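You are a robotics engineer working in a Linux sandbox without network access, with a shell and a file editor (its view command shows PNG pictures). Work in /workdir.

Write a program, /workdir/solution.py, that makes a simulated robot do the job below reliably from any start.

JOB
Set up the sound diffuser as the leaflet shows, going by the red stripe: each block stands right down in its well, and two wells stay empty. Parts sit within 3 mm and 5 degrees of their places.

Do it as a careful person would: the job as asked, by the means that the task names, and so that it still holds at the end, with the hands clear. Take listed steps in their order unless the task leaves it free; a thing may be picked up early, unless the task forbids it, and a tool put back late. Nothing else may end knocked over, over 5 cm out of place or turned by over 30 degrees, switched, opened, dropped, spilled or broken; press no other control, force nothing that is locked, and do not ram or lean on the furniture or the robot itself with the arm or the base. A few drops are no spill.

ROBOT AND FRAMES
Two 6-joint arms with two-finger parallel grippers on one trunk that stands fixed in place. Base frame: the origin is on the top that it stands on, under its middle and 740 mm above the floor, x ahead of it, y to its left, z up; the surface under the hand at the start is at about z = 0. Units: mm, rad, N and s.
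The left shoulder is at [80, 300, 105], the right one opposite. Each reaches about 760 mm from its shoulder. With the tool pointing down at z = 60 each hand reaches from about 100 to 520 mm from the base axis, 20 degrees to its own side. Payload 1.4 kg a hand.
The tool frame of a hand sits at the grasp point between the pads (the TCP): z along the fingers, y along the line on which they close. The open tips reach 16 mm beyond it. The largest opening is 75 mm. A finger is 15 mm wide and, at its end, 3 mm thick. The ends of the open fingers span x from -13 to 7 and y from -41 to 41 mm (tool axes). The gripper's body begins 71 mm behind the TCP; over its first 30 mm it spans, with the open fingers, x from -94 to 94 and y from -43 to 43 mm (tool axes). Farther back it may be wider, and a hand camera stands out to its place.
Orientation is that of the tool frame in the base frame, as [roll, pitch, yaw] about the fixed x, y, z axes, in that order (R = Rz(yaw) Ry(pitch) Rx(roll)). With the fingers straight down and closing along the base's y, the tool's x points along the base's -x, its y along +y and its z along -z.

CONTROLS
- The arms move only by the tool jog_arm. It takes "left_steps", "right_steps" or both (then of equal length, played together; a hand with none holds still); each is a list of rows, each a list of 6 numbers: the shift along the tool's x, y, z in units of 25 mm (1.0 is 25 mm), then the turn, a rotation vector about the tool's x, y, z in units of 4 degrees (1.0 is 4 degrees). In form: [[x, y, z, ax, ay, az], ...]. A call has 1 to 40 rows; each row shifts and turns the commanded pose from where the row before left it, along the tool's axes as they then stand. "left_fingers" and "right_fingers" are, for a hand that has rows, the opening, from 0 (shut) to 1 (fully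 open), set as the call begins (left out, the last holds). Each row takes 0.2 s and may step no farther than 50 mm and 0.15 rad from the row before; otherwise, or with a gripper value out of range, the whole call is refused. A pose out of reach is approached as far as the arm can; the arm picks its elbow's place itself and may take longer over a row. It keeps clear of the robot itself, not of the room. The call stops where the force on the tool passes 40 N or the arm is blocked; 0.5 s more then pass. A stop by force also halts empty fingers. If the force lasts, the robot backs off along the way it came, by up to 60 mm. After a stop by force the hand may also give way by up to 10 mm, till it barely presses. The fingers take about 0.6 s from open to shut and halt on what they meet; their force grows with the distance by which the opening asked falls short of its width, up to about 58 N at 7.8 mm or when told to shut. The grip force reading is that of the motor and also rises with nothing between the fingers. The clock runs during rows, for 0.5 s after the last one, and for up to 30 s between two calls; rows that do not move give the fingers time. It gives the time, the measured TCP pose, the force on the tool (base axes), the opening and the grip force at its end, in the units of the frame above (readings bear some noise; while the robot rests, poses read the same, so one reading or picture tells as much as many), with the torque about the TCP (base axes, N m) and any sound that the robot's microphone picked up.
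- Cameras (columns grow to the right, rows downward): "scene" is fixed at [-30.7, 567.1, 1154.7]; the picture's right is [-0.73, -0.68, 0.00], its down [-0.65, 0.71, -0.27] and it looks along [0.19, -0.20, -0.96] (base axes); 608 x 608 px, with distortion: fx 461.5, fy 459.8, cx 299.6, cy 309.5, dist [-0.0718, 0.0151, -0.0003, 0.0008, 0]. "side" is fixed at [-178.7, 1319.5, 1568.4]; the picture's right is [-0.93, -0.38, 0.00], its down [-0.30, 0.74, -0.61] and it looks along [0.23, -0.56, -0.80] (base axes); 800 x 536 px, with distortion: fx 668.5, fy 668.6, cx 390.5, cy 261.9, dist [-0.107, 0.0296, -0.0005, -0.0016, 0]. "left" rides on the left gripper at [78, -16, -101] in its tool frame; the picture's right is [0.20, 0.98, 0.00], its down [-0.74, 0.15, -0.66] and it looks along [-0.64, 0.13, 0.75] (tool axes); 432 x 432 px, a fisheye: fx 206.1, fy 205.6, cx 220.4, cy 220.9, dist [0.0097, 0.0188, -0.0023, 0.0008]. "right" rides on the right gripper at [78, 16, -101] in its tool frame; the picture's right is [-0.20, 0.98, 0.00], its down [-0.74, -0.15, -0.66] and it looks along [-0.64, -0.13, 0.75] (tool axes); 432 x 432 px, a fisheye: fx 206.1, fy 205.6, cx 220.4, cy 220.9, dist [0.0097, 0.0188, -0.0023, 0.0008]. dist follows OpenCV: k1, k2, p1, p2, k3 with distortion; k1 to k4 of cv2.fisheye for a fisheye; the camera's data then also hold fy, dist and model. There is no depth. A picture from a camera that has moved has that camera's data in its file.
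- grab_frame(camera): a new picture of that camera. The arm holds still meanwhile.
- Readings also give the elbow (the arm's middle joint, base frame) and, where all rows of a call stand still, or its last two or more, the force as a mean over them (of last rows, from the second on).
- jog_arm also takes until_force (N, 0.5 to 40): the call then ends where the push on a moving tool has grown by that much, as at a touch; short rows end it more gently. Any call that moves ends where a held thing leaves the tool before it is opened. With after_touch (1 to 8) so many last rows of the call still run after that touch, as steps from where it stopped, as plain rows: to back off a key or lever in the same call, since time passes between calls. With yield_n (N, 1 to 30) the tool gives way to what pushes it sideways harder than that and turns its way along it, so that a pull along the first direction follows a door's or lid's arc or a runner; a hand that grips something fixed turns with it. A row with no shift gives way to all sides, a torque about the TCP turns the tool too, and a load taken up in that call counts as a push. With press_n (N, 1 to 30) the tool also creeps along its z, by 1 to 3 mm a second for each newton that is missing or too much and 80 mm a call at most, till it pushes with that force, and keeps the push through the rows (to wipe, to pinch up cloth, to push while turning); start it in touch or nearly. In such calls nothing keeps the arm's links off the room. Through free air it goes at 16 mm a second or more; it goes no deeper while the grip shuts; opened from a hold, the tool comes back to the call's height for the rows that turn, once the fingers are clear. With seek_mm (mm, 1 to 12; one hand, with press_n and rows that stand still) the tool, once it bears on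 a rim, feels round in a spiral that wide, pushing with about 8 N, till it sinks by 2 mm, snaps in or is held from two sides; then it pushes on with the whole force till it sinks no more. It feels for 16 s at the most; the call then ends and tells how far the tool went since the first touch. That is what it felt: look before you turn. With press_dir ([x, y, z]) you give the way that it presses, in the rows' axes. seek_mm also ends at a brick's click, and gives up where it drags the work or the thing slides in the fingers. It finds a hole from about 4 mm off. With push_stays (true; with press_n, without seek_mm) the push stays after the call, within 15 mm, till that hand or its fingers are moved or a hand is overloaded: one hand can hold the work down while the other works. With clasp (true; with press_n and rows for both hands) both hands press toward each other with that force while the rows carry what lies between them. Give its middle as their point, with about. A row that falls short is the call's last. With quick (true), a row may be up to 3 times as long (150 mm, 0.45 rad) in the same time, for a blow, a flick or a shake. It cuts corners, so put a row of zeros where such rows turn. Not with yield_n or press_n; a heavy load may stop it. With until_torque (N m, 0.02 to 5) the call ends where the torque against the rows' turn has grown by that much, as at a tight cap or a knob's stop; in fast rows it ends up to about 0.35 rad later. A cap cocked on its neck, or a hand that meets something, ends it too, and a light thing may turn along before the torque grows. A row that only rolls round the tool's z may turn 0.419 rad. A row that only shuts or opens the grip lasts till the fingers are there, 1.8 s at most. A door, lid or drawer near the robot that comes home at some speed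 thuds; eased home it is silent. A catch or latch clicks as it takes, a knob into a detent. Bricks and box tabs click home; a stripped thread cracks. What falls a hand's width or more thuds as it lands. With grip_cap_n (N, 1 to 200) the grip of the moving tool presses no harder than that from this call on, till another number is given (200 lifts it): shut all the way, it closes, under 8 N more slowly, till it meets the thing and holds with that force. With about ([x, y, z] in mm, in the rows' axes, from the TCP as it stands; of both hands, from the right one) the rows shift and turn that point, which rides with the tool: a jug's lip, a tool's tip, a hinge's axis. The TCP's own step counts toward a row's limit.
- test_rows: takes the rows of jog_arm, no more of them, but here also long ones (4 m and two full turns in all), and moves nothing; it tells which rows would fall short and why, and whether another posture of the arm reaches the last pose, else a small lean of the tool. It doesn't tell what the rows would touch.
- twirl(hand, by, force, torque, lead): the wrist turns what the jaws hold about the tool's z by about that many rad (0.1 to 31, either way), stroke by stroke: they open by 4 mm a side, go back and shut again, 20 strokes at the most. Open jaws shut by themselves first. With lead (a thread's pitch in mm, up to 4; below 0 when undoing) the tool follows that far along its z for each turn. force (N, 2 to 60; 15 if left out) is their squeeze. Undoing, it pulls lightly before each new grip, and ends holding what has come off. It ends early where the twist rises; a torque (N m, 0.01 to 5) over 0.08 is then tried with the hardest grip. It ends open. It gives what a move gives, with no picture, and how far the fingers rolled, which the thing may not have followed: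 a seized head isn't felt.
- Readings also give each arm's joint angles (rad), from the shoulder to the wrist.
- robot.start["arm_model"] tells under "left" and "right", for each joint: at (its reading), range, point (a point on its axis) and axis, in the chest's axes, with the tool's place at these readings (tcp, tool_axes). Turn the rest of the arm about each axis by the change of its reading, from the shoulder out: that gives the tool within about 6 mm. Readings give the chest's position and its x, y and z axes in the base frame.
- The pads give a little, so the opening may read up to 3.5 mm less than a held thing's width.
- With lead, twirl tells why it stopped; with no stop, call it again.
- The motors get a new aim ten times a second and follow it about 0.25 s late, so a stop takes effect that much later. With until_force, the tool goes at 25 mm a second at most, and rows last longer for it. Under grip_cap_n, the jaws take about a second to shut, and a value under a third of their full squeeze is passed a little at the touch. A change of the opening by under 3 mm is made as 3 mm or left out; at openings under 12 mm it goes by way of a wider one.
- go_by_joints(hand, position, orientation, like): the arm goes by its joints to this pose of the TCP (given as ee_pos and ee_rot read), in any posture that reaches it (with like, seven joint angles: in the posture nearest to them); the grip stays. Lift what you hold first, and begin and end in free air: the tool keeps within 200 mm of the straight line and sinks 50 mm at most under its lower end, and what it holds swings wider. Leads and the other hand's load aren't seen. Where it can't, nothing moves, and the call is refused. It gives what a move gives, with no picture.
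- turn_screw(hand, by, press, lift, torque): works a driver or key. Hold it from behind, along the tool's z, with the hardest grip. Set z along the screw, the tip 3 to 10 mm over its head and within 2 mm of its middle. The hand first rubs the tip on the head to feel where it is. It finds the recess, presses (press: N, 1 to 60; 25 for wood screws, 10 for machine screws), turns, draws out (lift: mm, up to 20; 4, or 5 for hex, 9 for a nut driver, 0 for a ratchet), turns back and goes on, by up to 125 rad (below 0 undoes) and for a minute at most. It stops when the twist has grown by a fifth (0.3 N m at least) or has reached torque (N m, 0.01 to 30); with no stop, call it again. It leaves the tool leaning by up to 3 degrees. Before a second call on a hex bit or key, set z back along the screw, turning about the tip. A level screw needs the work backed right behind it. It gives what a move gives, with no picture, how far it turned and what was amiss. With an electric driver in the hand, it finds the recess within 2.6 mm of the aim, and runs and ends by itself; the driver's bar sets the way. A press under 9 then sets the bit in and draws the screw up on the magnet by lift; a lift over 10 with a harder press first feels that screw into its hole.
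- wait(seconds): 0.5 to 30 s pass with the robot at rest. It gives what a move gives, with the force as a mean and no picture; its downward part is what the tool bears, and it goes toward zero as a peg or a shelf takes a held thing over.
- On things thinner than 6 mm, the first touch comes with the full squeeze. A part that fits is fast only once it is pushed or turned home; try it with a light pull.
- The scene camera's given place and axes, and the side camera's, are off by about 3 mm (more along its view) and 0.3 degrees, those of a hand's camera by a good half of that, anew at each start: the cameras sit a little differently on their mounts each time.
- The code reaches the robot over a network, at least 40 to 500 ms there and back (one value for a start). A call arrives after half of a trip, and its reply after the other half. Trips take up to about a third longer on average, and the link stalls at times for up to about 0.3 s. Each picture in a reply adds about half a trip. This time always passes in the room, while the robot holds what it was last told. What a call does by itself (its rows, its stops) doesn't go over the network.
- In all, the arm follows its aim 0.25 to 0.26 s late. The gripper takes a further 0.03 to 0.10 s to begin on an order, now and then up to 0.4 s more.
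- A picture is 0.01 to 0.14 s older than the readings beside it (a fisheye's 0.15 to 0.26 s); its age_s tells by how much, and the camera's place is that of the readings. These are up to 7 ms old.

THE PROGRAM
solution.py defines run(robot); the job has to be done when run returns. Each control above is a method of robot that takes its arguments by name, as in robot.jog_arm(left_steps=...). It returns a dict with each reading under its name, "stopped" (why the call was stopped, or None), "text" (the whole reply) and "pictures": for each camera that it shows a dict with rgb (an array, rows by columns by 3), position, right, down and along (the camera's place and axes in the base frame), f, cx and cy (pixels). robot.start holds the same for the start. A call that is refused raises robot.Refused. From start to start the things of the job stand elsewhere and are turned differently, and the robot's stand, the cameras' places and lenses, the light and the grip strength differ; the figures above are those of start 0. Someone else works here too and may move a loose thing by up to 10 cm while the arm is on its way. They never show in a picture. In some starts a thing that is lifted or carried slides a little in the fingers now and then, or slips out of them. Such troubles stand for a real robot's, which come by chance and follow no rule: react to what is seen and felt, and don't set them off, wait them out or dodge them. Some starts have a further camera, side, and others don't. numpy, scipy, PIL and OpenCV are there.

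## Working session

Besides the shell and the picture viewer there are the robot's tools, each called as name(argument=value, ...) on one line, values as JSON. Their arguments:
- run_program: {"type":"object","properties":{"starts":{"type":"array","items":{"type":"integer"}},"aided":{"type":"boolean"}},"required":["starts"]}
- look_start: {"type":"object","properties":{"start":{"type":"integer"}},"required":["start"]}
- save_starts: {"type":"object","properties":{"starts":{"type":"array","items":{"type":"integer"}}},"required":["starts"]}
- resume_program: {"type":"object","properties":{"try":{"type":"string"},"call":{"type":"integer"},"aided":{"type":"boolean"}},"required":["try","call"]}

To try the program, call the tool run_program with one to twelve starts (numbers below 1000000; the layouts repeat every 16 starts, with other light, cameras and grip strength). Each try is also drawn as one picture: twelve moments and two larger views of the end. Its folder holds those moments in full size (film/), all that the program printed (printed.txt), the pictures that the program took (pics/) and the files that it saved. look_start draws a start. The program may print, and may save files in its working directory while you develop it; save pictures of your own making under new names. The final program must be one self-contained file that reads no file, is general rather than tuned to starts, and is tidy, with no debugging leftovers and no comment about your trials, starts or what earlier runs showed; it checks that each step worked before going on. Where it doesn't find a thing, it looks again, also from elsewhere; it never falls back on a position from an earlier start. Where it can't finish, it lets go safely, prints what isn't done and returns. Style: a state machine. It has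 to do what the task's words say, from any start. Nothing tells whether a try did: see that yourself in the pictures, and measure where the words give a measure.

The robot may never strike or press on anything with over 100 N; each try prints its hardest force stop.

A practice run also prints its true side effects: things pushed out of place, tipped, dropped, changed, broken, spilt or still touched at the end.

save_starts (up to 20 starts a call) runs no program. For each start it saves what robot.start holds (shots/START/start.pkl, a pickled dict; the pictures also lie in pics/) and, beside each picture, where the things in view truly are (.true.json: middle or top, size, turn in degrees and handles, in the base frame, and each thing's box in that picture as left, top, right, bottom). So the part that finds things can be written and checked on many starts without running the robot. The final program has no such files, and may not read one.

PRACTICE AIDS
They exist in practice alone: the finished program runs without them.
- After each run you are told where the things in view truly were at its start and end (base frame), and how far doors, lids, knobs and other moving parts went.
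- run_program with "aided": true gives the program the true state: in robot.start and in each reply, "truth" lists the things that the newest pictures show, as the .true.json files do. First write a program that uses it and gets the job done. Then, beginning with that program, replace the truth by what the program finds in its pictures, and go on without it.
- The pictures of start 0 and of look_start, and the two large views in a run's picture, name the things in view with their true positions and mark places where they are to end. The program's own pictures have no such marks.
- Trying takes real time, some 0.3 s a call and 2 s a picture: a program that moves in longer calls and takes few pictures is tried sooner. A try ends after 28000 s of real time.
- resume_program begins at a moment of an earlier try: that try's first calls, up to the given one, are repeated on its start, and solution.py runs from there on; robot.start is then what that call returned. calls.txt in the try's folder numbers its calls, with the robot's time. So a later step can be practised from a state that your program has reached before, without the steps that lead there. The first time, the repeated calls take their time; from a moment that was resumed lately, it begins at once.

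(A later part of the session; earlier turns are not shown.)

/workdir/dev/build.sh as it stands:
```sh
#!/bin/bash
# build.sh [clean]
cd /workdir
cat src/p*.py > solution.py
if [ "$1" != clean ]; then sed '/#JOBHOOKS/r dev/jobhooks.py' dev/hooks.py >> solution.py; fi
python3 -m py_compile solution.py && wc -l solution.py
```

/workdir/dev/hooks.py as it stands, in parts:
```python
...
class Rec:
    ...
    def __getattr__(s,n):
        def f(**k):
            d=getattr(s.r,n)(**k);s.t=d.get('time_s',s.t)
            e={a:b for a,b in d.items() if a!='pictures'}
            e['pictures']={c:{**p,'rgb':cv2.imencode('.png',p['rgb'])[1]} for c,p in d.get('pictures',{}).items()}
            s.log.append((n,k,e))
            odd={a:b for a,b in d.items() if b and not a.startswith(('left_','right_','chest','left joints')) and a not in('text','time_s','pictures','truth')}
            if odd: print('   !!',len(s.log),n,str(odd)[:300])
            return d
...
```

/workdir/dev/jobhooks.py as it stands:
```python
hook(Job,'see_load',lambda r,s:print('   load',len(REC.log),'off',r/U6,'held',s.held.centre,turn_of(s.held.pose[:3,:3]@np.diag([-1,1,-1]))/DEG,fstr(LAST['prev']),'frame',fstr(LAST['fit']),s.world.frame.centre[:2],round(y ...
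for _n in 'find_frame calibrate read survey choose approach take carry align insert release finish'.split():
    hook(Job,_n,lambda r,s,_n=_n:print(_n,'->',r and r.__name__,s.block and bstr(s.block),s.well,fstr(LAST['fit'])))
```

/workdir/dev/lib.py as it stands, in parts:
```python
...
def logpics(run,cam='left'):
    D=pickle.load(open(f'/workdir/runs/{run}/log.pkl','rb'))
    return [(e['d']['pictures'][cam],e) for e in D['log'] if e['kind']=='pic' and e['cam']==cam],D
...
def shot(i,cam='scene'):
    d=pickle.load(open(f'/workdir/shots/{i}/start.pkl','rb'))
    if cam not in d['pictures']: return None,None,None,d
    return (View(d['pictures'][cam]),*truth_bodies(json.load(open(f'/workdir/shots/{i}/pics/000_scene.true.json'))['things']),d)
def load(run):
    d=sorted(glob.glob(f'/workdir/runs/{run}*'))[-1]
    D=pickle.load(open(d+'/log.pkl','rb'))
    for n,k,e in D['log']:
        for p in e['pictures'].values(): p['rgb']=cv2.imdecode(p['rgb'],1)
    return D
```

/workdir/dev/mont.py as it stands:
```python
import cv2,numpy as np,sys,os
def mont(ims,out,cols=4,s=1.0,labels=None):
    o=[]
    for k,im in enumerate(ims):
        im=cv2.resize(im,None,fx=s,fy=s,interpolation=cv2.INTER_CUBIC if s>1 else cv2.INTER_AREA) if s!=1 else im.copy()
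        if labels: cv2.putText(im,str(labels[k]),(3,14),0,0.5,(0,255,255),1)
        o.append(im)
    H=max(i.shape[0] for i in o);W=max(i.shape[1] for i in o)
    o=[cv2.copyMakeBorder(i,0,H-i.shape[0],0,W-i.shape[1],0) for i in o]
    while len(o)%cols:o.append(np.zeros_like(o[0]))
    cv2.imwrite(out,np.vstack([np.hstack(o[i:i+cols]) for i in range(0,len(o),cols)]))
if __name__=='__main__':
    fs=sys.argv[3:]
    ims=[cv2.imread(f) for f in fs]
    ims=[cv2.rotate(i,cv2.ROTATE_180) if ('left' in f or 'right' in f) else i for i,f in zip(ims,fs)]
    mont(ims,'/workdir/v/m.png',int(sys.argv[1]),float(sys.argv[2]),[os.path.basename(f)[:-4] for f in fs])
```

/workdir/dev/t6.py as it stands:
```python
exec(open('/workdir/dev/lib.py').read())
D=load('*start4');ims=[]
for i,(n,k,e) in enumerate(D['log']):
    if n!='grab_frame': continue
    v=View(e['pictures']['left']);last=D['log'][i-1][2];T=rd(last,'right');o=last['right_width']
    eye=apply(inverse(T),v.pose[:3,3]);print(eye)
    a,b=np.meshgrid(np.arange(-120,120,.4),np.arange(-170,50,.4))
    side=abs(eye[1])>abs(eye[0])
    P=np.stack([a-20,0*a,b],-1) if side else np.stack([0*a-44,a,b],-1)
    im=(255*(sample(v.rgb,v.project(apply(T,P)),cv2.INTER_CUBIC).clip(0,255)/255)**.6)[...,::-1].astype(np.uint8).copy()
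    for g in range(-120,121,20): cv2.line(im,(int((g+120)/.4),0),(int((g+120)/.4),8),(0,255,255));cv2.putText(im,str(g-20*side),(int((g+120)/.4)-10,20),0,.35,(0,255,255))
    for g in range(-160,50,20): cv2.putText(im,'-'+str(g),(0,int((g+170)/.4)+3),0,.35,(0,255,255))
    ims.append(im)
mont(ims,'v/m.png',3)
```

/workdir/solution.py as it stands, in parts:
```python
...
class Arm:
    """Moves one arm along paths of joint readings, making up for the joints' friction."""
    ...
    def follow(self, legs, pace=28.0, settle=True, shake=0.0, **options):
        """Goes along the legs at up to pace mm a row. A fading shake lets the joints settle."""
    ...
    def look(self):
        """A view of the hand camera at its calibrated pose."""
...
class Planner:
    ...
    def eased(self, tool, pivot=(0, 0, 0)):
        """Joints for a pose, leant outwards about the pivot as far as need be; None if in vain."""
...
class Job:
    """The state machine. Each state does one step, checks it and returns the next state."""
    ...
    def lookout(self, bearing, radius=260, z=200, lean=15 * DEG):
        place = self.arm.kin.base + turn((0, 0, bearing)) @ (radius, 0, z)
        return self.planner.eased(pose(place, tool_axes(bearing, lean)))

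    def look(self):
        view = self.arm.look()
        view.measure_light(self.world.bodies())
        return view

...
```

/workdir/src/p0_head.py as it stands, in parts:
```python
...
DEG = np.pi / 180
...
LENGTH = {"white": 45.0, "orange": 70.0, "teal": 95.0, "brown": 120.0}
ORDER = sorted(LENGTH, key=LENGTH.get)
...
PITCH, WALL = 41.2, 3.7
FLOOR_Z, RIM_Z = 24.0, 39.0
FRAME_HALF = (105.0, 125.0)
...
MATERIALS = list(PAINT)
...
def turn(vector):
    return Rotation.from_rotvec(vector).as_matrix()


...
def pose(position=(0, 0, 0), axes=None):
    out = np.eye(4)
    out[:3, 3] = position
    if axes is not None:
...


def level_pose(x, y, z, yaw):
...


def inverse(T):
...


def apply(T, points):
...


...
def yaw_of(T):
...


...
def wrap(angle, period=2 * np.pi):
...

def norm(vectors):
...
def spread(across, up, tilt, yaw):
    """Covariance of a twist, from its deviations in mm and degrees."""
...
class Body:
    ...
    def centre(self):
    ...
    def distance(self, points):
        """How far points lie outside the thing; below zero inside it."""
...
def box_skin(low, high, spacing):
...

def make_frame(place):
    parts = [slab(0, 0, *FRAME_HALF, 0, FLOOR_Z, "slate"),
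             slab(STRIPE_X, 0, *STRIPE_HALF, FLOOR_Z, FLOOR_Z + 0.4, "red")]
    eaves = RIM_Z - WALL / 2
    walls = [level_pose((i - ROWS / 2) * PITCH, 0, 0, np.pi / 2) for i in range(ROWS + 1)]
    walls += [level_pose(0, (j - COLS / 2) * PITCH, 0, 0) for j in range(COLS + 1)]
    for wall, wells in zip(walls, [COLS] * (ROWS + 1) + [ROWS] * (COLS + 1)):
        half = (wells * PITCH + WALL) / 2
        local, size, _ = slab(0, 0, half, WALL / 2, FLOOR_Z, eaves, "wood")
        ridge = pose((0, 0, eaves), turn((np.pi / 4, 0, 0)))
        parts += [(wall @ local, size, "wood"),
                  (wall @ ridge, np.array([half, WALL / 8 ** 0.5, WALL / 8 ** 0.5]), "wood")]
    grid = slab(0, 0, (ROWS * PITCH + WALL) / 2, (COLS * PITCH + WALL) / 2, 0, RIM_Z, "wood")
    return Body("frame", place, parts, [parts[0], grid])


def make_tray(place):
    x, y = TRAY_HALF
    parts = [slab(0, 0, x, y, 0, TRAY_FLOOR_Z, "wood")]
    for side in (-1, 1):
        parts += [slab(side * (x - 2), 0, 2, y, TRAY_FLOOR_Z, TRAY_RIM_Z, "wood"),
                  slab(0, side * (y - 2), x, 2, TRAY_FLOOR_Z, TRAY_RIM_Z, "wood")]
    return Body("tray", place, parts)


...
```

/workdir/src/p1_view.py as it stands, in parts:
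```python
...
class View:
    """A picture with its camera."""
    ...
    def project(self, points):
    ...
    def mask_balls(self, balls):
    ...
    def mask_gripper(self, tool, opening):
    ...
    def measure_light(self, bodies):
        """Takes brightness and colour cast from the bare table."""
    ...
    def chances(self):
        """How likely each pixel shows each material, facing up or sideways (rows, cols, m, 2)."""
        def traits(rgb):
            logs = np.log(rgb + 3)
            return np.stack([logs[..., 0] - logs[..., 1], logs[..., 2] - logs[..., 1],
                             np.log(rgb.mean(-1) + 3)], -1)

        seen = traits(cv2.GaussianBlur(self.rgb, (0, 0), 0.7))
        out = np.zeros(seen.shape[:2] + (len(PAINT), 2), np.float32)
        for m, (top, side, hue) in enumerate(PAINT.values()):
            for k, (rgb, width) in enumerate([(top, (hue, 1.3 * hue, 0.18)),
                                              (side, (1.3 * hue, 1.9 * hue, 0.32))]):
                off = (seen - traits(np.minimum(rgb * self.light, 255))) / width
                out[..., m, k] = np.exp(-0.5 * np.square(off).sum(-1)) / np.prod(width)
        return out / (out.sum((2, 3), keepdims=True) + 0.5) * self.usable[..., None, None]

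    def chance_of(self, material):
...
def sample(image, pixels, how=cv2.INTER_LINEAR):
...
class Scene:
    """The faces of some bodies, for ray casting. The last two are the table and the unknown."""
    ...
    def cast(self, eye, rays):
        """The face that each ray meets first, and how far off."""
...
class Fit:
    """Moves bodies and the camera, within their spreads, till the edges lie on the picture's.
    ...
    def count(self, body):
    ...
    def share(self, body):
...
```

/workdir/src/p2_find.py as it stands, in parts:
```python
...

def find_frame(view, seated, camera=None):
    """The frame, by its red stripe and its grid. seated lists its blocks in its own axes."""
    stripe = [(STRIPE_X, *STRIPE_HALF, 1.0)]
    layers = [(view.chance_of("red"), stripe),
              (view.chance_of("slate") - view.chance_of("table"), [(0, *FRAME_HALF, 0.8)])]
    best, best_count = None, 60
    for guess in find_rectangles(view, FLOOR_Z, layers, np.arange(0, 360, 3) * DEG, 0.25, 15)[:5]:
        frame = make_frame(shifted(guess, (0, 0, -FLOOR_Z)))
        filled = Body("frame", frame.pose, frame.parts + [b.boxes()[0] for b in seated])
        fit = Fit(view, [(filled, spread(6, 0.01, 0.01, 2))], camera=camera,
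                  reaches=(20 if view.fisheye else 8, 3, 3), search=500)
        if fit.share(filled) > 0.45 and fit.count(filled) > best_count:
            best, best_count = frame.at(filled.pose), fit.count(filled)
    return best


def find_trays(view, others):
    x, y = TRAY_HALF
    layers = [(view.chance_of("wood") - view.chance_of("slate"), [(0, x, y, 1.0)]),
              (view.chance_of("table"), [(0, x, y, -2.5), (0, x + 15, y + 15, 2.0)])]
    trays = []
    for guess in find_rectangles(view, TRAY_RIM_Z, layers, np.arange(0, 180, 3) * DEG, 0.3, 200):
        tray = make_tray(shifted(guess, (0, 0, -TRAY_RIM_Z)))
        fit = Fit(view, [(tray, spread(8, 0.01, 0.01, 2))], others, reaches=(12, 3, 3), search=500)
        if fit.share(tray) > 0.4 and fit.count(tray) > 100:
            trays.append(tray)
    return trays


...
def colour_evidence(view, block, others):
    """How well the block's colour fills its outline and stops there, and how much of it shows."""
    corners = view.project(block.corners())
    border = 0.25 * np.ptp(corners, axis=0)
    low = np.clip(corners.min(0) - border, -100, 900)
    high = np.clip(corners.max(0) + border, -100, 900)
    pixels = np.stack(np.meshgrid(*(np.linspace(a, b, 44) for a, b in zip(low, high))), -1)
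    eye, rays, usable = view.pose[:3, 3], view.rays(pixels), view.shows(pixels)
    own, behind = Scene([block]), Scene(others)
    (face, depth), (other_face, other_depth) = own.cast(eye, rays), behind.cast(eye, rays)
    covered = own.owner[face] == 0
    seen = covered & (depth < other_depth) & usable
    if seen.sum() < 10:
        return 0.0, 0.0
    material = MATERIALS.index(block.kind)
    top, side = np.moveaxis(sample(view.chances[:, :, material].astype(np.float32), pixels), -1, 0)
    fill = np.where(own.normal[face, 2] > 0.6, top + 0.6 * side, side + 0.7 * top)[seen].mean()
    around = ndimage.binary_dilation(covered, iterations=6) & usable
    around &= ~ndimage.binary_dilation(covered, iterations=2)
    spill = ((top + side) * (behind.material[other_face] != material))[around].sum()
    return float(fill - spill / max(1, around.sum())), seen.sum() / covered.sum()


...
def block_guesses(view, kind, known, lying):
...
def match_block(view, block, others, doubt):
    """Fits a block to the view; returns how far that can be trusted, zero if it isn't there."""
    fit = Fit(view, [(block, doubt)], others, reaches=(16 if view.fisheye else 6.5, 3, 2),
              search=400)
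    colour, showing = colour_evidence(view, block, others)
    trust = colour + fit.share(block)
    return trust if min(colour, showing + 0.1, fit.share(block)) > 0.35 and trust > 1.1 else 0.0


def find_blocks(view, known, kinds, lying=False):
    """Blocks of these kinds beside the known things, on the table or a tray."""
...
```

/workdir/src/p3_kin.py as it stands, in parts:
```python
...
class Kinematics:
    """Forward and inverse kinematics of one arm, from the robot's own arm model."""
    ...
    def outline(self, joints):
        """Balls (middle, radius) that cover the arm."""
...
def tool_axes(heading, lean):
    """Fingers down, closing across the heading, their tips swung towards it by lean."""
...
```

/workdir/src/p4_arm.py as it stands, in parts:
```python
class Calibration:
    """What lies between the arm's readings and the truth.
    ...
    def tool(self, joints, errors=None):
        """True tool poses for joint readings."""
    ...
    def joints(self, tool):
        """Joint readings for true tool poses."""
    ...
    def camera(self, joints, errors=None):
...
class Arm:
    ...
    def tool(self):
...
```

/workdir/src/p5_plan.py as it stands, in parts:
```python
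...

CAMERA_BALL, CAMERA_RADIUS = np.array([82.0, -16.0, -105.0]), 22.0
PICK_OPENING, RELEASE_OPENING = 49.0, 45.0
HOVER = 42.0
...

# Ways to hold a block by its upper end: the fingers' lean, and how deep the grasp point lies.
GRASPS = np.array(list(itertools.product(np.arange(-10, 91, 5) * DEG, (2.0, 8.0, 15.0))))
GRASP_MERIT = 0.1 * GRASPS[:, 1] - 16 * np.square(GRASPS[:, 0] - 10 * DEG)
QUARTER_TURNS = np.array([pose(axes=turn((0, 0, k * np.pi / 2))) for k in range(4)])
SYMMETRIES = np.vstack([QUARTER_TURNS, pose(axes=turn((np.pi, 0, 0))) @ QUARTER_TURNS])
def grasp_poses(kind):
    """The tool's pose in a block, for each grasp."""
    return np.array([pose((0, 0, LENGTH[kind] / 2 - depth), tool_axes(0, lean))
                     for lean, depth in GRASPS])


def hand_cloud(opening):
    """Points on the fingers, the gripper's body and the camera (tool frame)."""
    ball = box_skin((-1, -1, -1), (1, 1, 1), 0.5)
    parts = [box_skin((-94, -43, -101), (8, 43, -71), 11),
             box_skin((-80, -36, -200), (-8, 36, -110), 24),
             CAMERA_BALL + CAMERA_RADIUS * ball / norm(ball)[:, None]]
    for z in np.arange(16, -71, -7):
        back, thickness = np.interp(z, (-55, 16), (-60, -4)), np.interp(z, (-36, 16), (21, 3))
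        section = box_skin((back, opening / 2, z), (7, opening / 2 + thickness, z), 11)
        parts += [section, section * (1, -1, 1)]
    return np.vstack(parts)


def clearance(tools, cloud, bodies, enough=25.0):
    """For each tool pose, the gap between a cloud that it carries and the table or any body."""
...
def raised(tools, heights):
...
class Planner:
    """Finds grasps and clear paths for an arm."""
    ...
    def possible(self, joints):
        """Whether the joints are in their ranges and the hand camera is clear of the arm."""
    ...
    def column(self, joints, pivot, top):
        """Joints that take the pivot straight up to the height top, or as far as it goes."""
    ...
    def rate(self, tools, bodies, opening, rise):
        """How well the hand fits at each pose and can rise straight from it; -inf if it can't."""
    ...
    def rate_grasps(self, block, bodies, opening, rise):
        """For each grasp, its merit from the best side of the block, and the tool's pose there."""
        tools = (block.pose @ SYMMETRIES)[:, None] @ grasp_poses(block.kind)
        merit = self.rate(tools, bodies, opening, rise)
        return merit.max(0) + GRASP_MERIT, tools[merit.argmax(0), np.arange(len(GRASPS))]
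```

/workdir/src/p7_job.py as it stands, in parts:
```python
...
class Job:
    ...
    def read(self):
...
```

View /workdir/v/m.png

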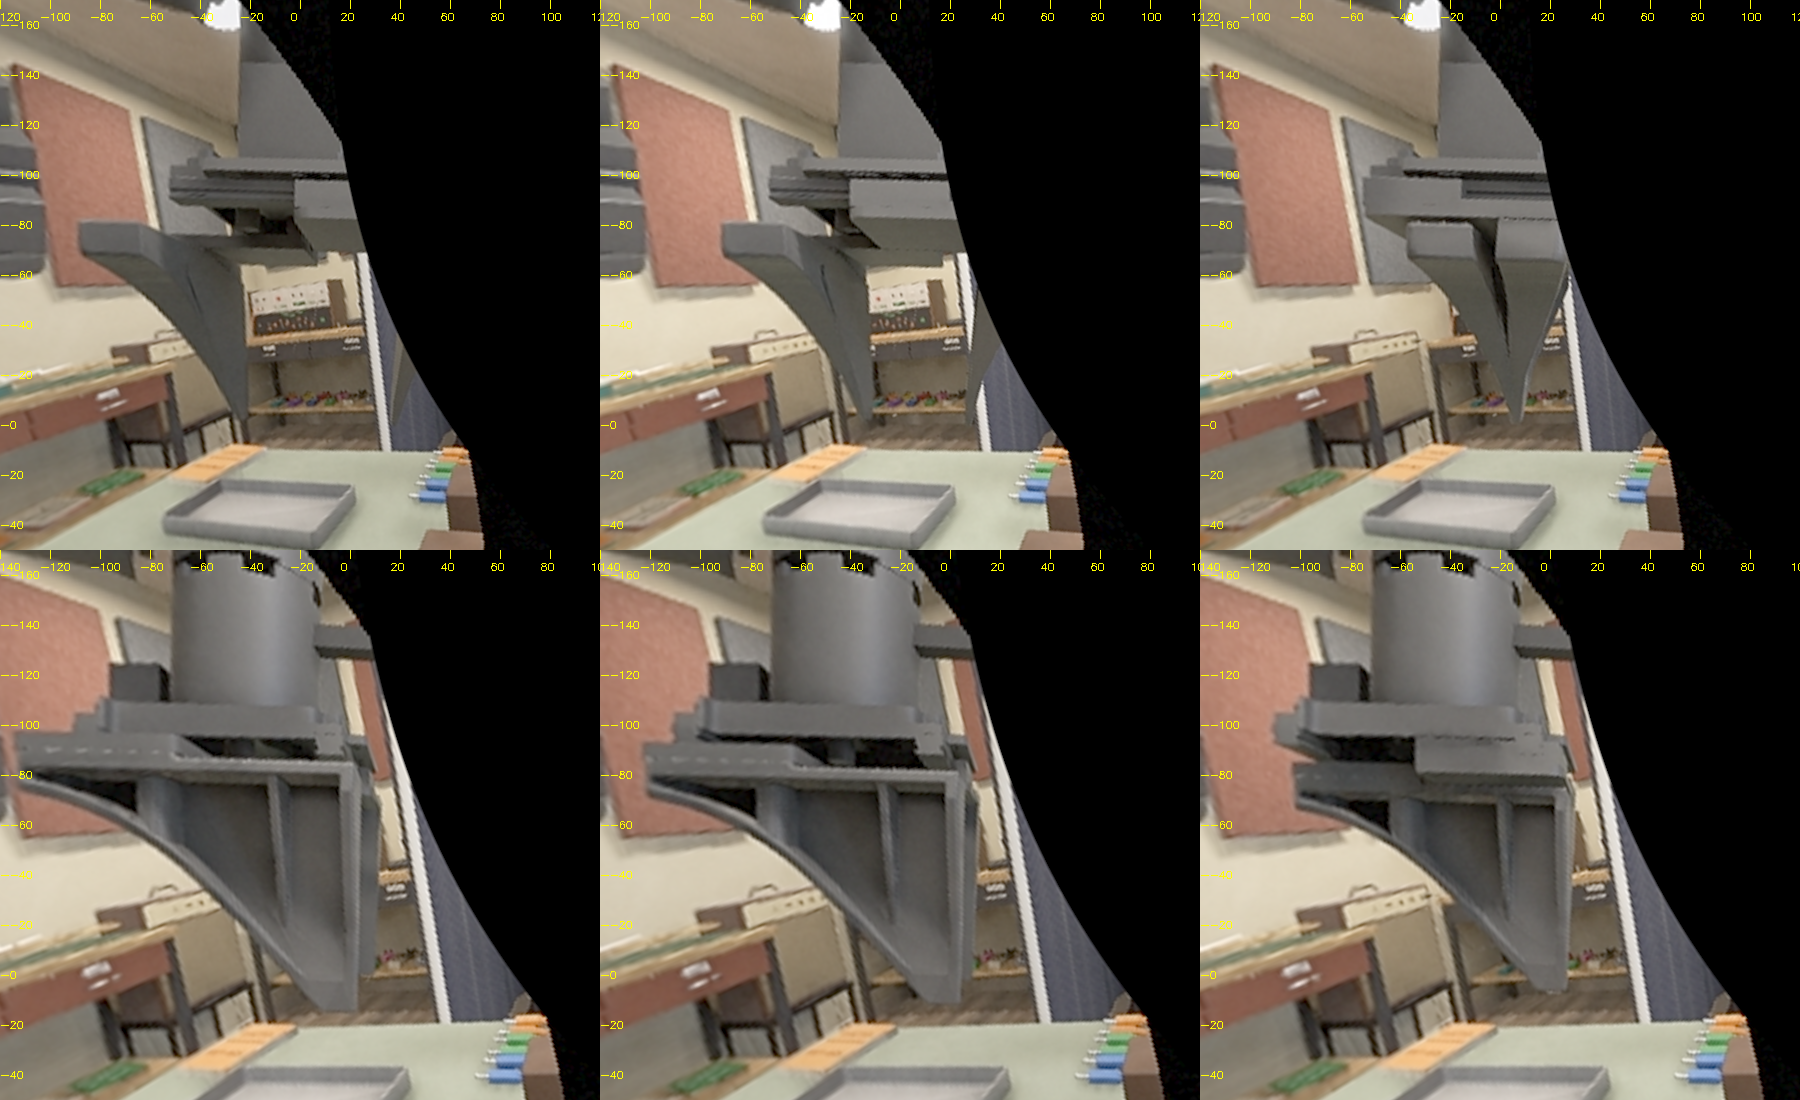

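```bash
cd /workdir && sed -i "s/'left joints'))/'left joints','right joints'))/" dev/hooks.py && python3 - <<'E'
exec(open('/workdir/dev/lib.py').read())
D=load('008')
print([t for t in D['log'][-1][2]['truth'] ][:4] if isinstance(D['log'][-1][2]['truth'],list) else D['log'][-1][2]['truth'])
p='src/p5_plan.py';s=open(p).read()
s=s.replace("back, thickness = np.interp(z, (-55, 16), (-60, -4)), np.interp(z, (-36, 16), (21, 3))","back = np.interp(z, (-58, 16), (-92, -4))\n        thickness = np.interp(z, (-54, -36, 16), (24, 21, 3))")
open(p,'w').write(s)
E
cat > dev/t7.py <<'E'
exec(open('/workdir/dev/lib.py').read())
_,fr,bl,st=shot(0)
K=Kinematics(st,'left');C=Calibration(K,View(st['pictures']['left']).pose);PL=Planner(C)
trays=[make_tray(level_pose(216,566,0,0)),make_tray(level_pose(216,-46,0,0))]
for b in bl[:5]:
    print(b.centre)
    oth=[fr]+trays+[o for o in bl if o is not b];S=Scene(oth)
    for h in (0,90,180,-90):
      for off in (0,-8):
        out=[]
        for l in range(-20,61,5):
            T=level_pose(*b.centre,wrap(yaw_of(b.pose),np.pi/2)+h*DEG)@pose((off,0,22.5-2),tool_axes(0,l*DEG))
            if not (PL.possible(C.joints(T)) and PL.possible(C.joints(raised(T,40)))): continue
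            g=clearance(T[None],hand_cloud(47),oth)[0]
            eye=apply(raised(T,42),CAMERA_BALL);pts=apply(b.pose,box_skin((-17,-17,22),(17,17,22),9));d=norm(pts-eye)
            vis=(S.cast(eye,(pts-eye)/d[:,None])[1]>d).mean()
            if g>0: out.append(f'{l}:{g:.0f}/{vis:.1f}')
        if out: print('  ',h,off,' '.join(out))
E
python3 dev/t7.py
```

```text
[{'name': 'diffuser frame', 'centre': [260.0, 260.0, 20.0], 'size': [250.0, 210.0, 39.0], 'yaw': -90.0, 'tilt': 0, 'foot_top_z': [0.0, 39.0]}, {'name': 'short block', 'centre': [181.0, 499.0, 28.0], 'size': [36.0, 36.0, 45.0], 'yaw': -95.0, 'tilt': 0, 'foot_top_z': [5.0, 50.0]}, {'name': 'short block', 'centre': [281.0, 178.0, 48.0], 'size': [36.0, 36.0, 45.0], 'yaw': 0.0, 'tilt': 0, 'foot_top_z': [25.0, 70.0]}, {'name': 'short block', 'centre': [181.0, 566.0, 28.0], 'size': [36.0, 36.0, 45.0], 'yaw': -92.0, 'tilt': 0, 'foot_top_z': [5.0, 50.0]}]
[181.  499.   27.5]
   0 0 30:5/1.0 35:7/1.0 40:8/1.0 45:8/1.0 50:8/1.0 55:8/1.0 60:8/1.0
   0 -8 25:4/1.0 30:9/1.0 35:9/1.0 40:9/1.0 45:9/1.0 50:11/1.0 55:11/1.0 60:8/1.0
   90 0 5:0/1.0 15:0/1.0 20:0/1.0 25:1/1.0 30:3/1.0 35:3/0.8 40:5/0.5
   90 -8 0:0/1.0 10:0/1.0 15:0/1.0 20:1/1.0 25:2/1.0 30:3/0.8 35:4/0.6 40:5/0.4
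   180 0 -20:7/1.0 -15:7/1.0 -10:8/1.0 -5:8/1.0 0:8/1.0 5:3/1.0 10:0/1.0
   180 -8 -20:6/1.0 -15:6/1.0 -10:7/1.0 -5:7/1.0 0:7/1.0 5:4/1.0 10:4/1.0
[181.   88.   27.5]
   0 0 30:5/1.0 35:4/1.0 40:4/1.0 45:5/1.0 50:6/1.0 55:5/1.0 60:5/1.0
   0 -8 20:0/1.0 25:6/1.0 30:6/1.0 35:6/1.0 40:7/1.0 45:6/1.0 50:6/1.0 55:7/1.0 60:8/1.0
   180 0 -20:5/1.0 -15:5/1.0 -10:5/1.0 -5:6/1.0 0:7/1.0 5:7/1.0 10:7/1.0
   180 -8 -20:4/1.0 -15:5/1.0 -10:4/1.0 -5:5/1.0 0:6/1.0 5:7/1.0
   -90 0 -15:1/1.0 -10:1/1.0 -5:1/1.0 0:1/1.0 5:2/1.0 10:3/1.0 15:3/1.0 20:3/1.0 25:3/1.0 30:4/1.0 35:4/1.0 40:6/1.0 45:6/1.0
   -90 -8 -20:1/1.0 -15:1/1.0 -10:1/1.0 -5:1/1.0 0:2/1.0 5:3/1.0 10:3/1.0 15:3/1.0 20:3/1.0 25:4/1.0 30:5/1.0 35:5/1.0 40:6/1.0
[181.  566.   27.5]
   0 0 30:5/1.0 35:4/1.0 40:4/1.0 45:5/1.0 50:6/1.0 55:5/1.0 60:5/1.0
   0 -8 20:1/1.0 25:6/1.0 30:6/1.0 35:6/1.0 40:7/1.0 45:6/1.0 50:6/1.0 55:7/1.0 60:8/1.0
   90 0 -15:0/1.0 -10:1/1.0 -5:1/1.0 0:2/1.0 5:3/1.0 10:3/1.0 15:3/1.0 20:3/1.0 25:3/1.0 30:1/1.0
   90 -8 -15:1/1.0 -10:2/1.0 -5:2/1.0 0:3/1.0 5:3/1.0 10:3/1.0 15:3/1.0 20:3/1.0 25:3/1.0 30:1/1.0
   180 0 -20:5/1.0 -15:5/1.0 -10:5/1.0 -5:6/1.0 0:6/1.0 5:3/1.0 10:0/1.0
   180 -8 -20:4/1.0 -15:5/1.0 -10:4/1.0 -5:5/1.0 0:6/1.0 5:3/1.0 10:3/1.0 15:7/1.0
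[ 181.  -180.    27.5]
   -90 0 15:5/1.0 20:1/1.0
   -90 -8 15:5/1.0 20:0/1.0
[ 181.  -113.    27.5]
   0 0 20:1/1.0 25:2/1.0 30:2/1.0 35:2/1.0 40:2/1.0 45:2/1.0 50:3/1.0 55:3/1.0 60:4/1.0
   0 -8 15:2/1.0 20:2/1.0 25:2/1.0 30:3/1.0 35:2/1.0 40:3/1.0 45:3/1.0 50:4/1.0 55:5/1.0 60:5/1.0
   180 0 -20:2/1.0 -15:1/1.0 -10:1/1.0 -5:2/1.0 0:2/1.0 5:2/1.0 10:2/1.0 15:2/1.0
   180 -8 -20:1/1.0 -15:1/1.0 -10:1/1.0 -5:1/1.0 0:2/1.0 5:2/1.0 10:2/1.0
   -90 0 5:4/1.0 10:5/0.9 15:5/0.7 20:5/0.5 25:5/0.1 30:1/0.0
   -90 -8 5:4/1.0 10:5/0.8 15:5/0.7 20:5/0.3 25:5/0.0 30:1/0.0
```

```bash
cd /workdir && cat > dev/e4.py <<'E'

def probe(s):
    R=Arm(s.robot,'right');PR=Planner(R.calibration)
    s.arm.follow([[s.arm.joints, s.lookout(0, 200)]],left_fingers=0)
    s.arm.follow([[s.arm.joints, s.planner.eased(pose((325,150,215),tool_axes(-35*DEG,38*DEG)))]])
    for place,h,l in (((370,0,170),10,0),((370,0,170),-30,0)):
        q=PR.eased(pose(place,tool_axes(h*DEG,l*DEG)))
        if q is None: print('no',h);continue
        R.follow([[R.joints,PR.eased(pose((330,-200,190),tool_axes(0,10*DEG)))],[PR.eased(pose((330,-200,190),tool_axes(0,10*DEG))),q]],right_fingers=0)
        s.arm.look()
Job.run=probe
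E
dev/build.sh; cat dev/e4.py >> solution.py
```

```text
1483 solution.py
```

run_program(starts=[4], aided=true)

```text
start 4: the program ran to its end; ended at 38 s after 8 calls; force stops 0; side effects: none; picture: runs/011_start4/film.png
truly, at the start (base frame, mm): diffuser frame middle [260.0, 260.0, 20.0], turned -90.0 degrees; short block middle [181.0, 499.0, 28.0], turned -95.0 degrees; short block middle [181.0, 88.0, 28.0], turned -88.0 degrees; short block middle [181.0, 566.0, 28.0], turned -92.0 degrees; short block middle [181.0, -180.0, 28.0], turned -85.0 degrees; short block middle [181.0, -113.0, 28.0], turned -89.0 degrees; medium block middle [181.0, 432.0, 40.0], turned -93.0 degrees; medium block middle [181.0, 633.0, 40.0], turned -86.0 degrees; medium block middle [181.0, 700.0, 40.0], turned -90.0 degrees; medium block middle [181.0, 21.0, 40.0], turned -94.0 degrees; long block middle [181.0, -46.0, 53.0], turned -87.0 degrees; long block middle [251.0, 466.0, 53.0], turned -91.0 degrees; long block middle [251.0, -146.0, 53.0], turned -95.0 degrees; long block middle [251.0, -79.0, 53.0], turned -88.0 degrees; extra long block middle [251.0, 600.0, 65.0], turned -92.0 degrees; extra long block middle [251.0, 667.0, 65.0], turned -85.0 degrees
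truly, at the end (base frame, mm): diffuser frame middle [260.0, 260.0, 20.0], turned -90.0 degrees; short block middle [181.0, 499.0, 28.0], turned -95.0 degrees; short block middle [181.0, 88.0, 28.0], turned -88.0 degrees; short block middle [181.0, 566.0, 28.0], turned -92.0 degrees; short block middle [181.0, -180.0, 28.0], turned -85.0 degrees; short block middle [181.0, -113.0, 28.0], turned -89.0 degrees; medium block middle [181.0, 432.0, 40.0], turned -93.0 degrees; medium block middle [181.0, 633.0, 40.0], turned -86.0 degrees; medium block middle [181.0, 700.0, 40.0], turned -90.0 degrees; medium block middle [181.0, 21.0, 40.0], turned -94.0 degrees; long block middle [181.0, -46.0, 53.0], turned -87.0 degrees; long block middle [251.0, 466.0, 53.0], turned -91.0 degrees; long block middle [251.0, -146.0, 53.0], turned -95.0 degrees; long block middle [251.0, -79.0, 53.0], turned -88.0 degrees; extra long block middle [251.0, 600.0, 65.0], turned -92.0 degrees; extra long block middle [251.0, 667.0, 65.0], turned -85.0 degrees
   move 1 t 5.8 [260.  300.6 199.3] err [-0.   0.7 -0.7  0.1  0.2  0. ] F [-0.5, 0.2, -2.0] w 0.0 
   move 2 t 11.7 [323.9 150.1 215.1] err [-1.1  0.1  0.1  0.   0.2  0.2] F [-0.3, 0.4, -1.0] w 0.0 
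   move 4 t 22.9 [370.1  -1.4 170.6] err [ 0.1 -1.4  0.6 -0.1  0.  -0.3] F [-0.5, -0.1, -0.6] w 0.0 
   move 7 t 37.2 [369.5   0.8 170.5] err [-0.5  0.8  0.5  0.1 -0.1  0.1] F [0.2, 1.1, -0.8] w 0.0 
END t 37.2 calls 8 real 28 cpu 0
```

```bash
cd /workdir && sed -i 's/a-20,0\*a,b/a+20,0*a+16,b/; s/g-20\*side/g+20*side/; s/side=abs.*/side=True/' dev/t6.py && python3 dev/t6.py
```

```text
[104.86 241.57 -67.42]
[233.97 114.78 -69.76]
```

View /workdir/v/m.png

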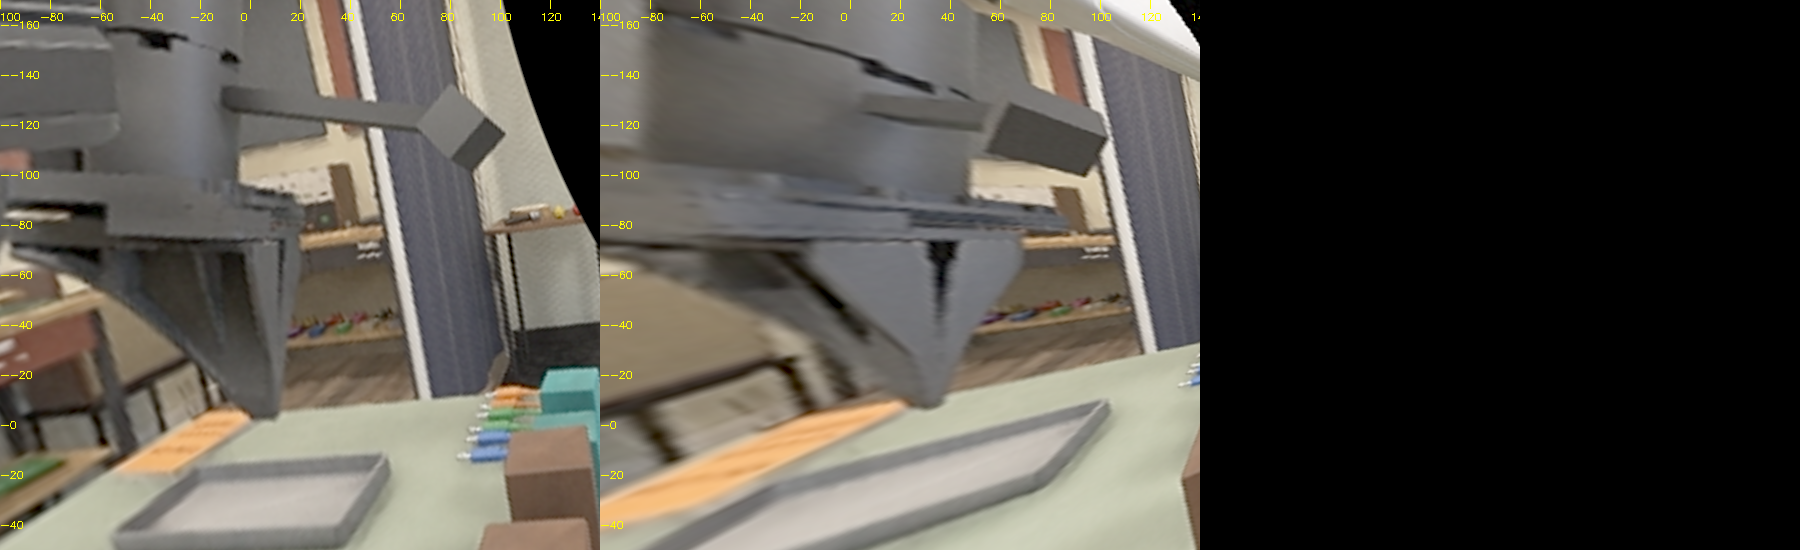

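```bash
cd /workdir && python3 - <<'E'
p='src/p1_view.py';s=open(p).read()
s=s.replace('''        """How likely each pixel shows each material, facing up or sideways (rows, cols, m, 2)."""''','''        """How well each material, facing up or sideways, explains each pixel (rows, cols, m, 2)."""''')
s=s.replace("        return out / (out.sum((2, 3), keepdims=True) + 0.5) * self.usable[..., None, None]","        return out * (self.usable / (out.sum(3).max(2) + 0.5))[..., None, None]")
open(p,'w').write(s)
p='src/p2_find.py';s=open(p).read()
s=s.replace('''    material = MATERIALS.index(block.kind)
    top, side = np.moveaxis(sample(view.chances[:, :, material].astype(np.float32), pixels), -1, 0)
''','''    column, row = np.rint(np.clip(pixels, 0, np.array(view.usable.shape[::-1]) - 1)).astype(int).T
    chances = view.chances[row.T, column.T]
    top, side = np.moveaxis(chances[:, :, MATERIALS.index(block.kind)], -1, 0)
    backdrop = np.take_along_axis(chances.sum(3), behind.material[other_face][..., None], 2)[..., 0]
''')
s=s.replace("    spill = ((top + side) * (behind.material[other_face] != material))[around].sum()","    spill = np.maximum(top + side - backdrop, 0)[around].sum()")
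s=s.replace('''    trust = colour + fit.share(block)
''','''    trust = colour + fit.share(block) * min(1.0, fit.count(block) / 15)
''')
open(p,'w').write(s)
p='src/p5_plan.py';s=open(p).read()
s=s.replace("CAMERA_BALL, CAMERA_RADIUS = np.array([82.0, -16.0, -105.0]), 22.0\n","CAMERA_CASE = pose((80, -16, -104), turn((-0.6, -0.49, 1.3)))\n")
s=s.replace("    ball = box_skin((-1, -1, -1), (1, 1, 1), 0.5)\n","").replace("CAMERA_BALL + CAMERA_RADIUS * ball / norm(ball)[:, None]]","apply(CAMERA_CASE, box_skin((-17, -14, -12), (17, 14, 12), 9))]")
s=s.replace("49.0, 45.0","48.0, 46.0")
s=s.replace('''# Ways to hold a block by its upper end: the fingers' lean, and how deep the grasp point lies.
GRASPS = np.array(list(itertools.product(np.arange(-10, 91, 5) * DEG, (2.0, 8.0, 15.0))))
GRASP_MERIT = 0.1 * GRASPS[:, 1] - 16 * np.square(GRASPS[:, 0] - 10 * DEG)
''','''# Ways to hold a block by its end: the fingers' lean, and the grasp point's depth and setback.
GRASPS = np.array(list(itertools.product(np.arange(-12, 90, 4) * DEG, (3, 9, 15), (0, 7))))
GRASP_MERIT = 0.1 * (GRASPS[:, 1] - GRASPS[:, 2]) - 12 * np.square(GRASPS[:, 0] - 10 * DEG)
''')
s=s.replace('''pose((0, 0, LENGTH[kind] / 2 - depth), tool_axes(0, lean))
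                     for lean, depth in GRASPS])''','''pose((-setback, 0, LENGTH[kind] / 2 - depth), tool_axes(0, lean))
                     for lean, depth, setback in GRASPS])''')
s=s.replace('''        merit = self.rate(tools, bodies, opening, rise)
''','''        merit = self.rate(tools, bodies, opening, rise)
        fits = np.isfinite(merit)
        sight = np.linspace(CAMERA_CASE[:3, 3], (0, 0, 0), 12)[:-2]
        eyes = (raised(tools[fits], HOVER) @ CAMERA_CASE)[:, :3, 3]
        sight = np.linspace(eyes, tools[fits][:, :3, 3], 14)[:-2]
        hidden = np.min([body.distance(sight).min(0) for body in bodies], 0) < 4
        merit[fits] -= 5 * hidden
''').replace("        sight = np.linspace(CAMERA_CASE[:3, 3], (0, 0, 0), 12)[:-2]\n","")
open(p,'w').write(s)
p='src/p0_head.py';s=open(p).read()
s=s.replace("FLOOR_Z, RIM_Z = 24.0, 39.0","FLOOR_Z, RIM_Z = 25.0, 39.0")
open(p,'w').write(s)
E
cat > dev/t8.py <<'E'
exec(open('/workdir/dev/lib.py').read())
for i in range(int(sys.argv[1]),int(sys.argv[2])):
    v,fr,bl,st=shot(i);t=time.time()
    for h in('left','right'):
        K=Kinematics(st,h);v.mask_balls(K.outline(K.at))
    v.measure_light([])
    f=find_frame(v,[]);tr=find_trays(v,[f or fr]);found=find_blocks(v,[f or fr]+tr,ORDER)
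    sh=(f.centre-fr.centre) if f else 0
    miss=[f'{b.kind[0]}{b.centre[1]:.0f}' for b in bl if not any(o.kind==b.kind and norm(o.centre-b.centre-sh)<12 for o in found)]
    fp=[f'{o.kind[0]}({o.centre[0]:.0f},{o.centre[1]:.0f}){o.trust:.1f}' for o in found if not any(o.kind==b.kind and norm(o.centre-b.centre-sh)<12 for b in bl)]
    print(i,sh,len(tr),'miss',miss,'false',fp,round(time.time()-t,1))
E
python3 dev/t8.py 0 8 > v/a.txt & python3 dev/t8.py 8 16; wait; cat v/a.txt
cat > dev/t9.py <<'E'
exec(open('/workdir/dev/lib.py').read())
P,D=logpics('005_start4');st=D['start'];K=Kinematics(st,'left');C=Calibration(K,View(st['pictures']['left']).pose);C.errors=pickle.load(open('v/cal4.pkl','rb'))
for FLOOR_Z,RIM_Z in ((24,39),(25,39),(25,39.5),(25,40),(25,41)):
    _,fr,bl,_=shot(4);o=[]
    for p,e in P[:8]:
        v=View(p);q=K.inverse(v.pose@inverse(C.mount));v.pose=C.camera(q);v.mask_gripper(C.tool(q),75);v.measure_light([fr]+bl)
        f=Fit(v,[(fr,None)],bl,camera=spread(2,2,.5,.5),reaches=(6,3,3));o.append((f.share(fr),f.error[f.good].std()))
    print(FLOOR_Z,RIM_Z,np.mean(o,0)*100)
E
python3 dev/t9.py
```

```text
8 [-2.05  0.95 -0.  ] 1 miss ['b600', 'b-12', 'b55'] false ['w(443,469)1.2'] 5.9
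9 [ 0.3  -5.22  0.  ] 2 miss ['b600', 'b667', 'b533', 'b-12', 'b55'] false ['w(460,451)1.2'] 5.3
10 [ 3.56 -3.81  0.  ] 2 miss ['b600', 'b-12', 'b55'] false ['w(462,452)1.2'] 5.5
11 [4.82 4.12 0.  ] 1 miss ['b-12', 'b55'] false ['w(479,443)1.1'] 5.8
12 [1.71 9.78 0.  ] 0 miss ['b668'] false ['w(450,487)1.1'] 5.3
13 [-3.33  3.34 -0.  ] 1 miss ['b-12', 'b55'] false [] 5.2
14 [2.7  4.24 0.  ] 0 miss ['o437'] false [] 5.7
15 [10.91 -1.25  0.  ] 2 miss ['o433', 't466'] false [] 5.4
0 [-5.08 -6.33  0.  ] 2 miss ['b-12', 'b55'] false ['w(466,461)1.2'] 5.8
1 [-2.45 -5.53 -0.  ] 2 miss [] false [] 6.0
2 [-8.61  3.31 -0.  ] 0 miss ['b602', 'b669', 'b535', 'b-10', 'b57'] false [] 5.1
3 0 1 miss [] false ['w(467,488)1.1'] 6.5
4 [-4.63  2.33  0.  ] 0 miss ['b600', 'b667', 'b-12'] false [] 5.2
5 [-0.22  3.1   0.  ] 1 miss [] false ['w(476,485)1.3'] 6.5
6 [ 1.22  4.84 -0.  ] 2 miss ['o433', 'o634', 'b-12', 'b55'] false [] 5.2
7 [3.62 9.19 0.  ] 0 miss ['o432'] false [] 6.1
24 39 [87.23 31.86]
25 39 [86.34 37.42]
25 39.5 [87.41 34.18]
25 40 [87.19 31.65]
25 41 [86.25 34.16]
```

```bash
cd /workdir && python3 - <<'E'
p='src/p0_head.py';s=open(p).read()
s=s.replace("FLOOR_Z, RIM_Z = 25.0, 39.0","PLATE_Z, FLOOR_Z, RIM_Z = 24.0, 25.0, 39.0")
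a=s.index("def make_frame");b=s.index("def make_tray")
s=s[:a]+s[a:b].replace("FLOOR_Z","PLATE_Z")+s[b:]
open(p,'w').write(s)
p='src/p2_find.py';s=open(p).read()
a=s.index("def find_frame");b=s.index("def find_trays")
s=s[:a]+s[a:b].replace("FLOOR_Z","PLATE_Z")+s[b:]
open(p,'w').write(s)
E
cat > dev/t10.py <<'E'
exec(open('/workdir/dev/lib.py').read())
ims=[]
for i in (2,4,9,14):
    v,fr,bl,st=shot(i);v.measure_light([])
    tr=[make_tray(level_pose(216,566,0,0)),make_tray(level_pose(216,-46,0,0))]
    px=v.project([b.centre for b in bl]);lo=(px.min(0)-30).astype(int).clip(0);hi=(px.max(0)+30).astype(int)
    c=(slice(lo[1],hi[1]),slice(lo[0],hi[0]))
    br=v.chances[:,:,MATERIALS.index('brown')]
    m=np.dstack([v.chance_of('wood'),br[...,1],br[...,0]])*255
    ims+=[cv2.resize(x[c].astype(np.uint8),None,fx=1.6,fy=1.6,interpolation=cv2.INTER_CUBIC) for x in (v.rgb[...,::-1],m)]
    print(i,v.light,[(sample(v.rgb,v.project(b.centre+(-5,0,60)))/v.light).round() for b in bl if b.kind=='brown'])
    for g in block_guesses(v,'brown',[fr]+tr,False):
        if abs(g.centre[0]-250)<40:
            o=[fr]+tr+[b for b in bl if norm(b.centre-g.centre)>30];c0=g.centre.copy();e0=colour_evidence(v,g,o)
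            f=Fit(v,[(g,spread(3.5,1.5,.3,12))],o,reaches=(6.5,3,2),search=400);print('  ',c0,np.array(e0),g.centre,np.array(colour_evidence(v,g,o)),f.share(g))
mont(ims,'v/m.png',4)
E
python3 dev/t10.py
```

```text
2 [0.93 0.97 0.97] [array([121.,  90.,  77.]), array([122.,  91.,  76.]), array([121.,  91.,  77.]), array([112.,  85.,  70.]), array([116.,  87.,  76.])]
   [ 276. -351.   60.] [0.36 1.  ] [ 275.96 -356.19   60.4 ] [0.41 1.  ] 0.13513513513513514
4 [0.99 1.   0.94] [array([117.,  87.,  73.]), array([107.,  79.,  63.]), array([115.,  85.,  72.]), array([109.,  83.,  71.]), array([120.,  92.,  78.])]
   [246. 537.  65.] [0.89 1.  ] [247.01 535.21  64.89] [0.89 1.  ] 0.9387755102040817
   [246.  57.  65.] [0.71 1.  ] [246.83  57.17  65.11] [0.8 1. ] 0.9512195121951219
   [246. -12.  65.] [0.61 1.  ] [246.36 -10.63  64.98] [0.59 1.  ] 0.9512195121951219
9 [0.97 1.   0.99] [array([108.,  81.,  69.]), array([105.,  80.,  66.]), array([114.,  88.,  74.]), array([102.,  76.,  63.]), array([105.,  79.,  67.])]
   [ 225. -399.   60.] [0.29 1.  ] [ 226.72 -404.75   60.62] [0.32 1.  ] 0.30158730158730157
14 [1.1  1.11 1.14] [array([111.,  84.,  69.]), array([109.,  82.,  66.]), array([114.,  87.,  73.]), array([111.,  88.,  75.]), array([118.,  95.,  80.])]
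   [252.  57.  65.] [0.83 1.  ] [254.06  57.67  65.08] [0.8 1. ] 0.6285714285714286
   [225. 540.  65.] [0.88 0.96] [224.2  539.24  64.71] [0.86 0.96] 0.9183673469387755
   [228. 606.  65.] [0.89 0.85] [226.67 605.76  64.83] [0.9  0.86] 0.9787234042553191
   [255.  -9.  65.] [0.77 1.  ] [253.99  -9.98  64.81] [0.82 1.  ] 0.9555555555555556
   [231. 672.  65.] [0.68 0.8 ] [228.68 672.4   64.87] [0.73 0.81] 0.8666666666666667
```

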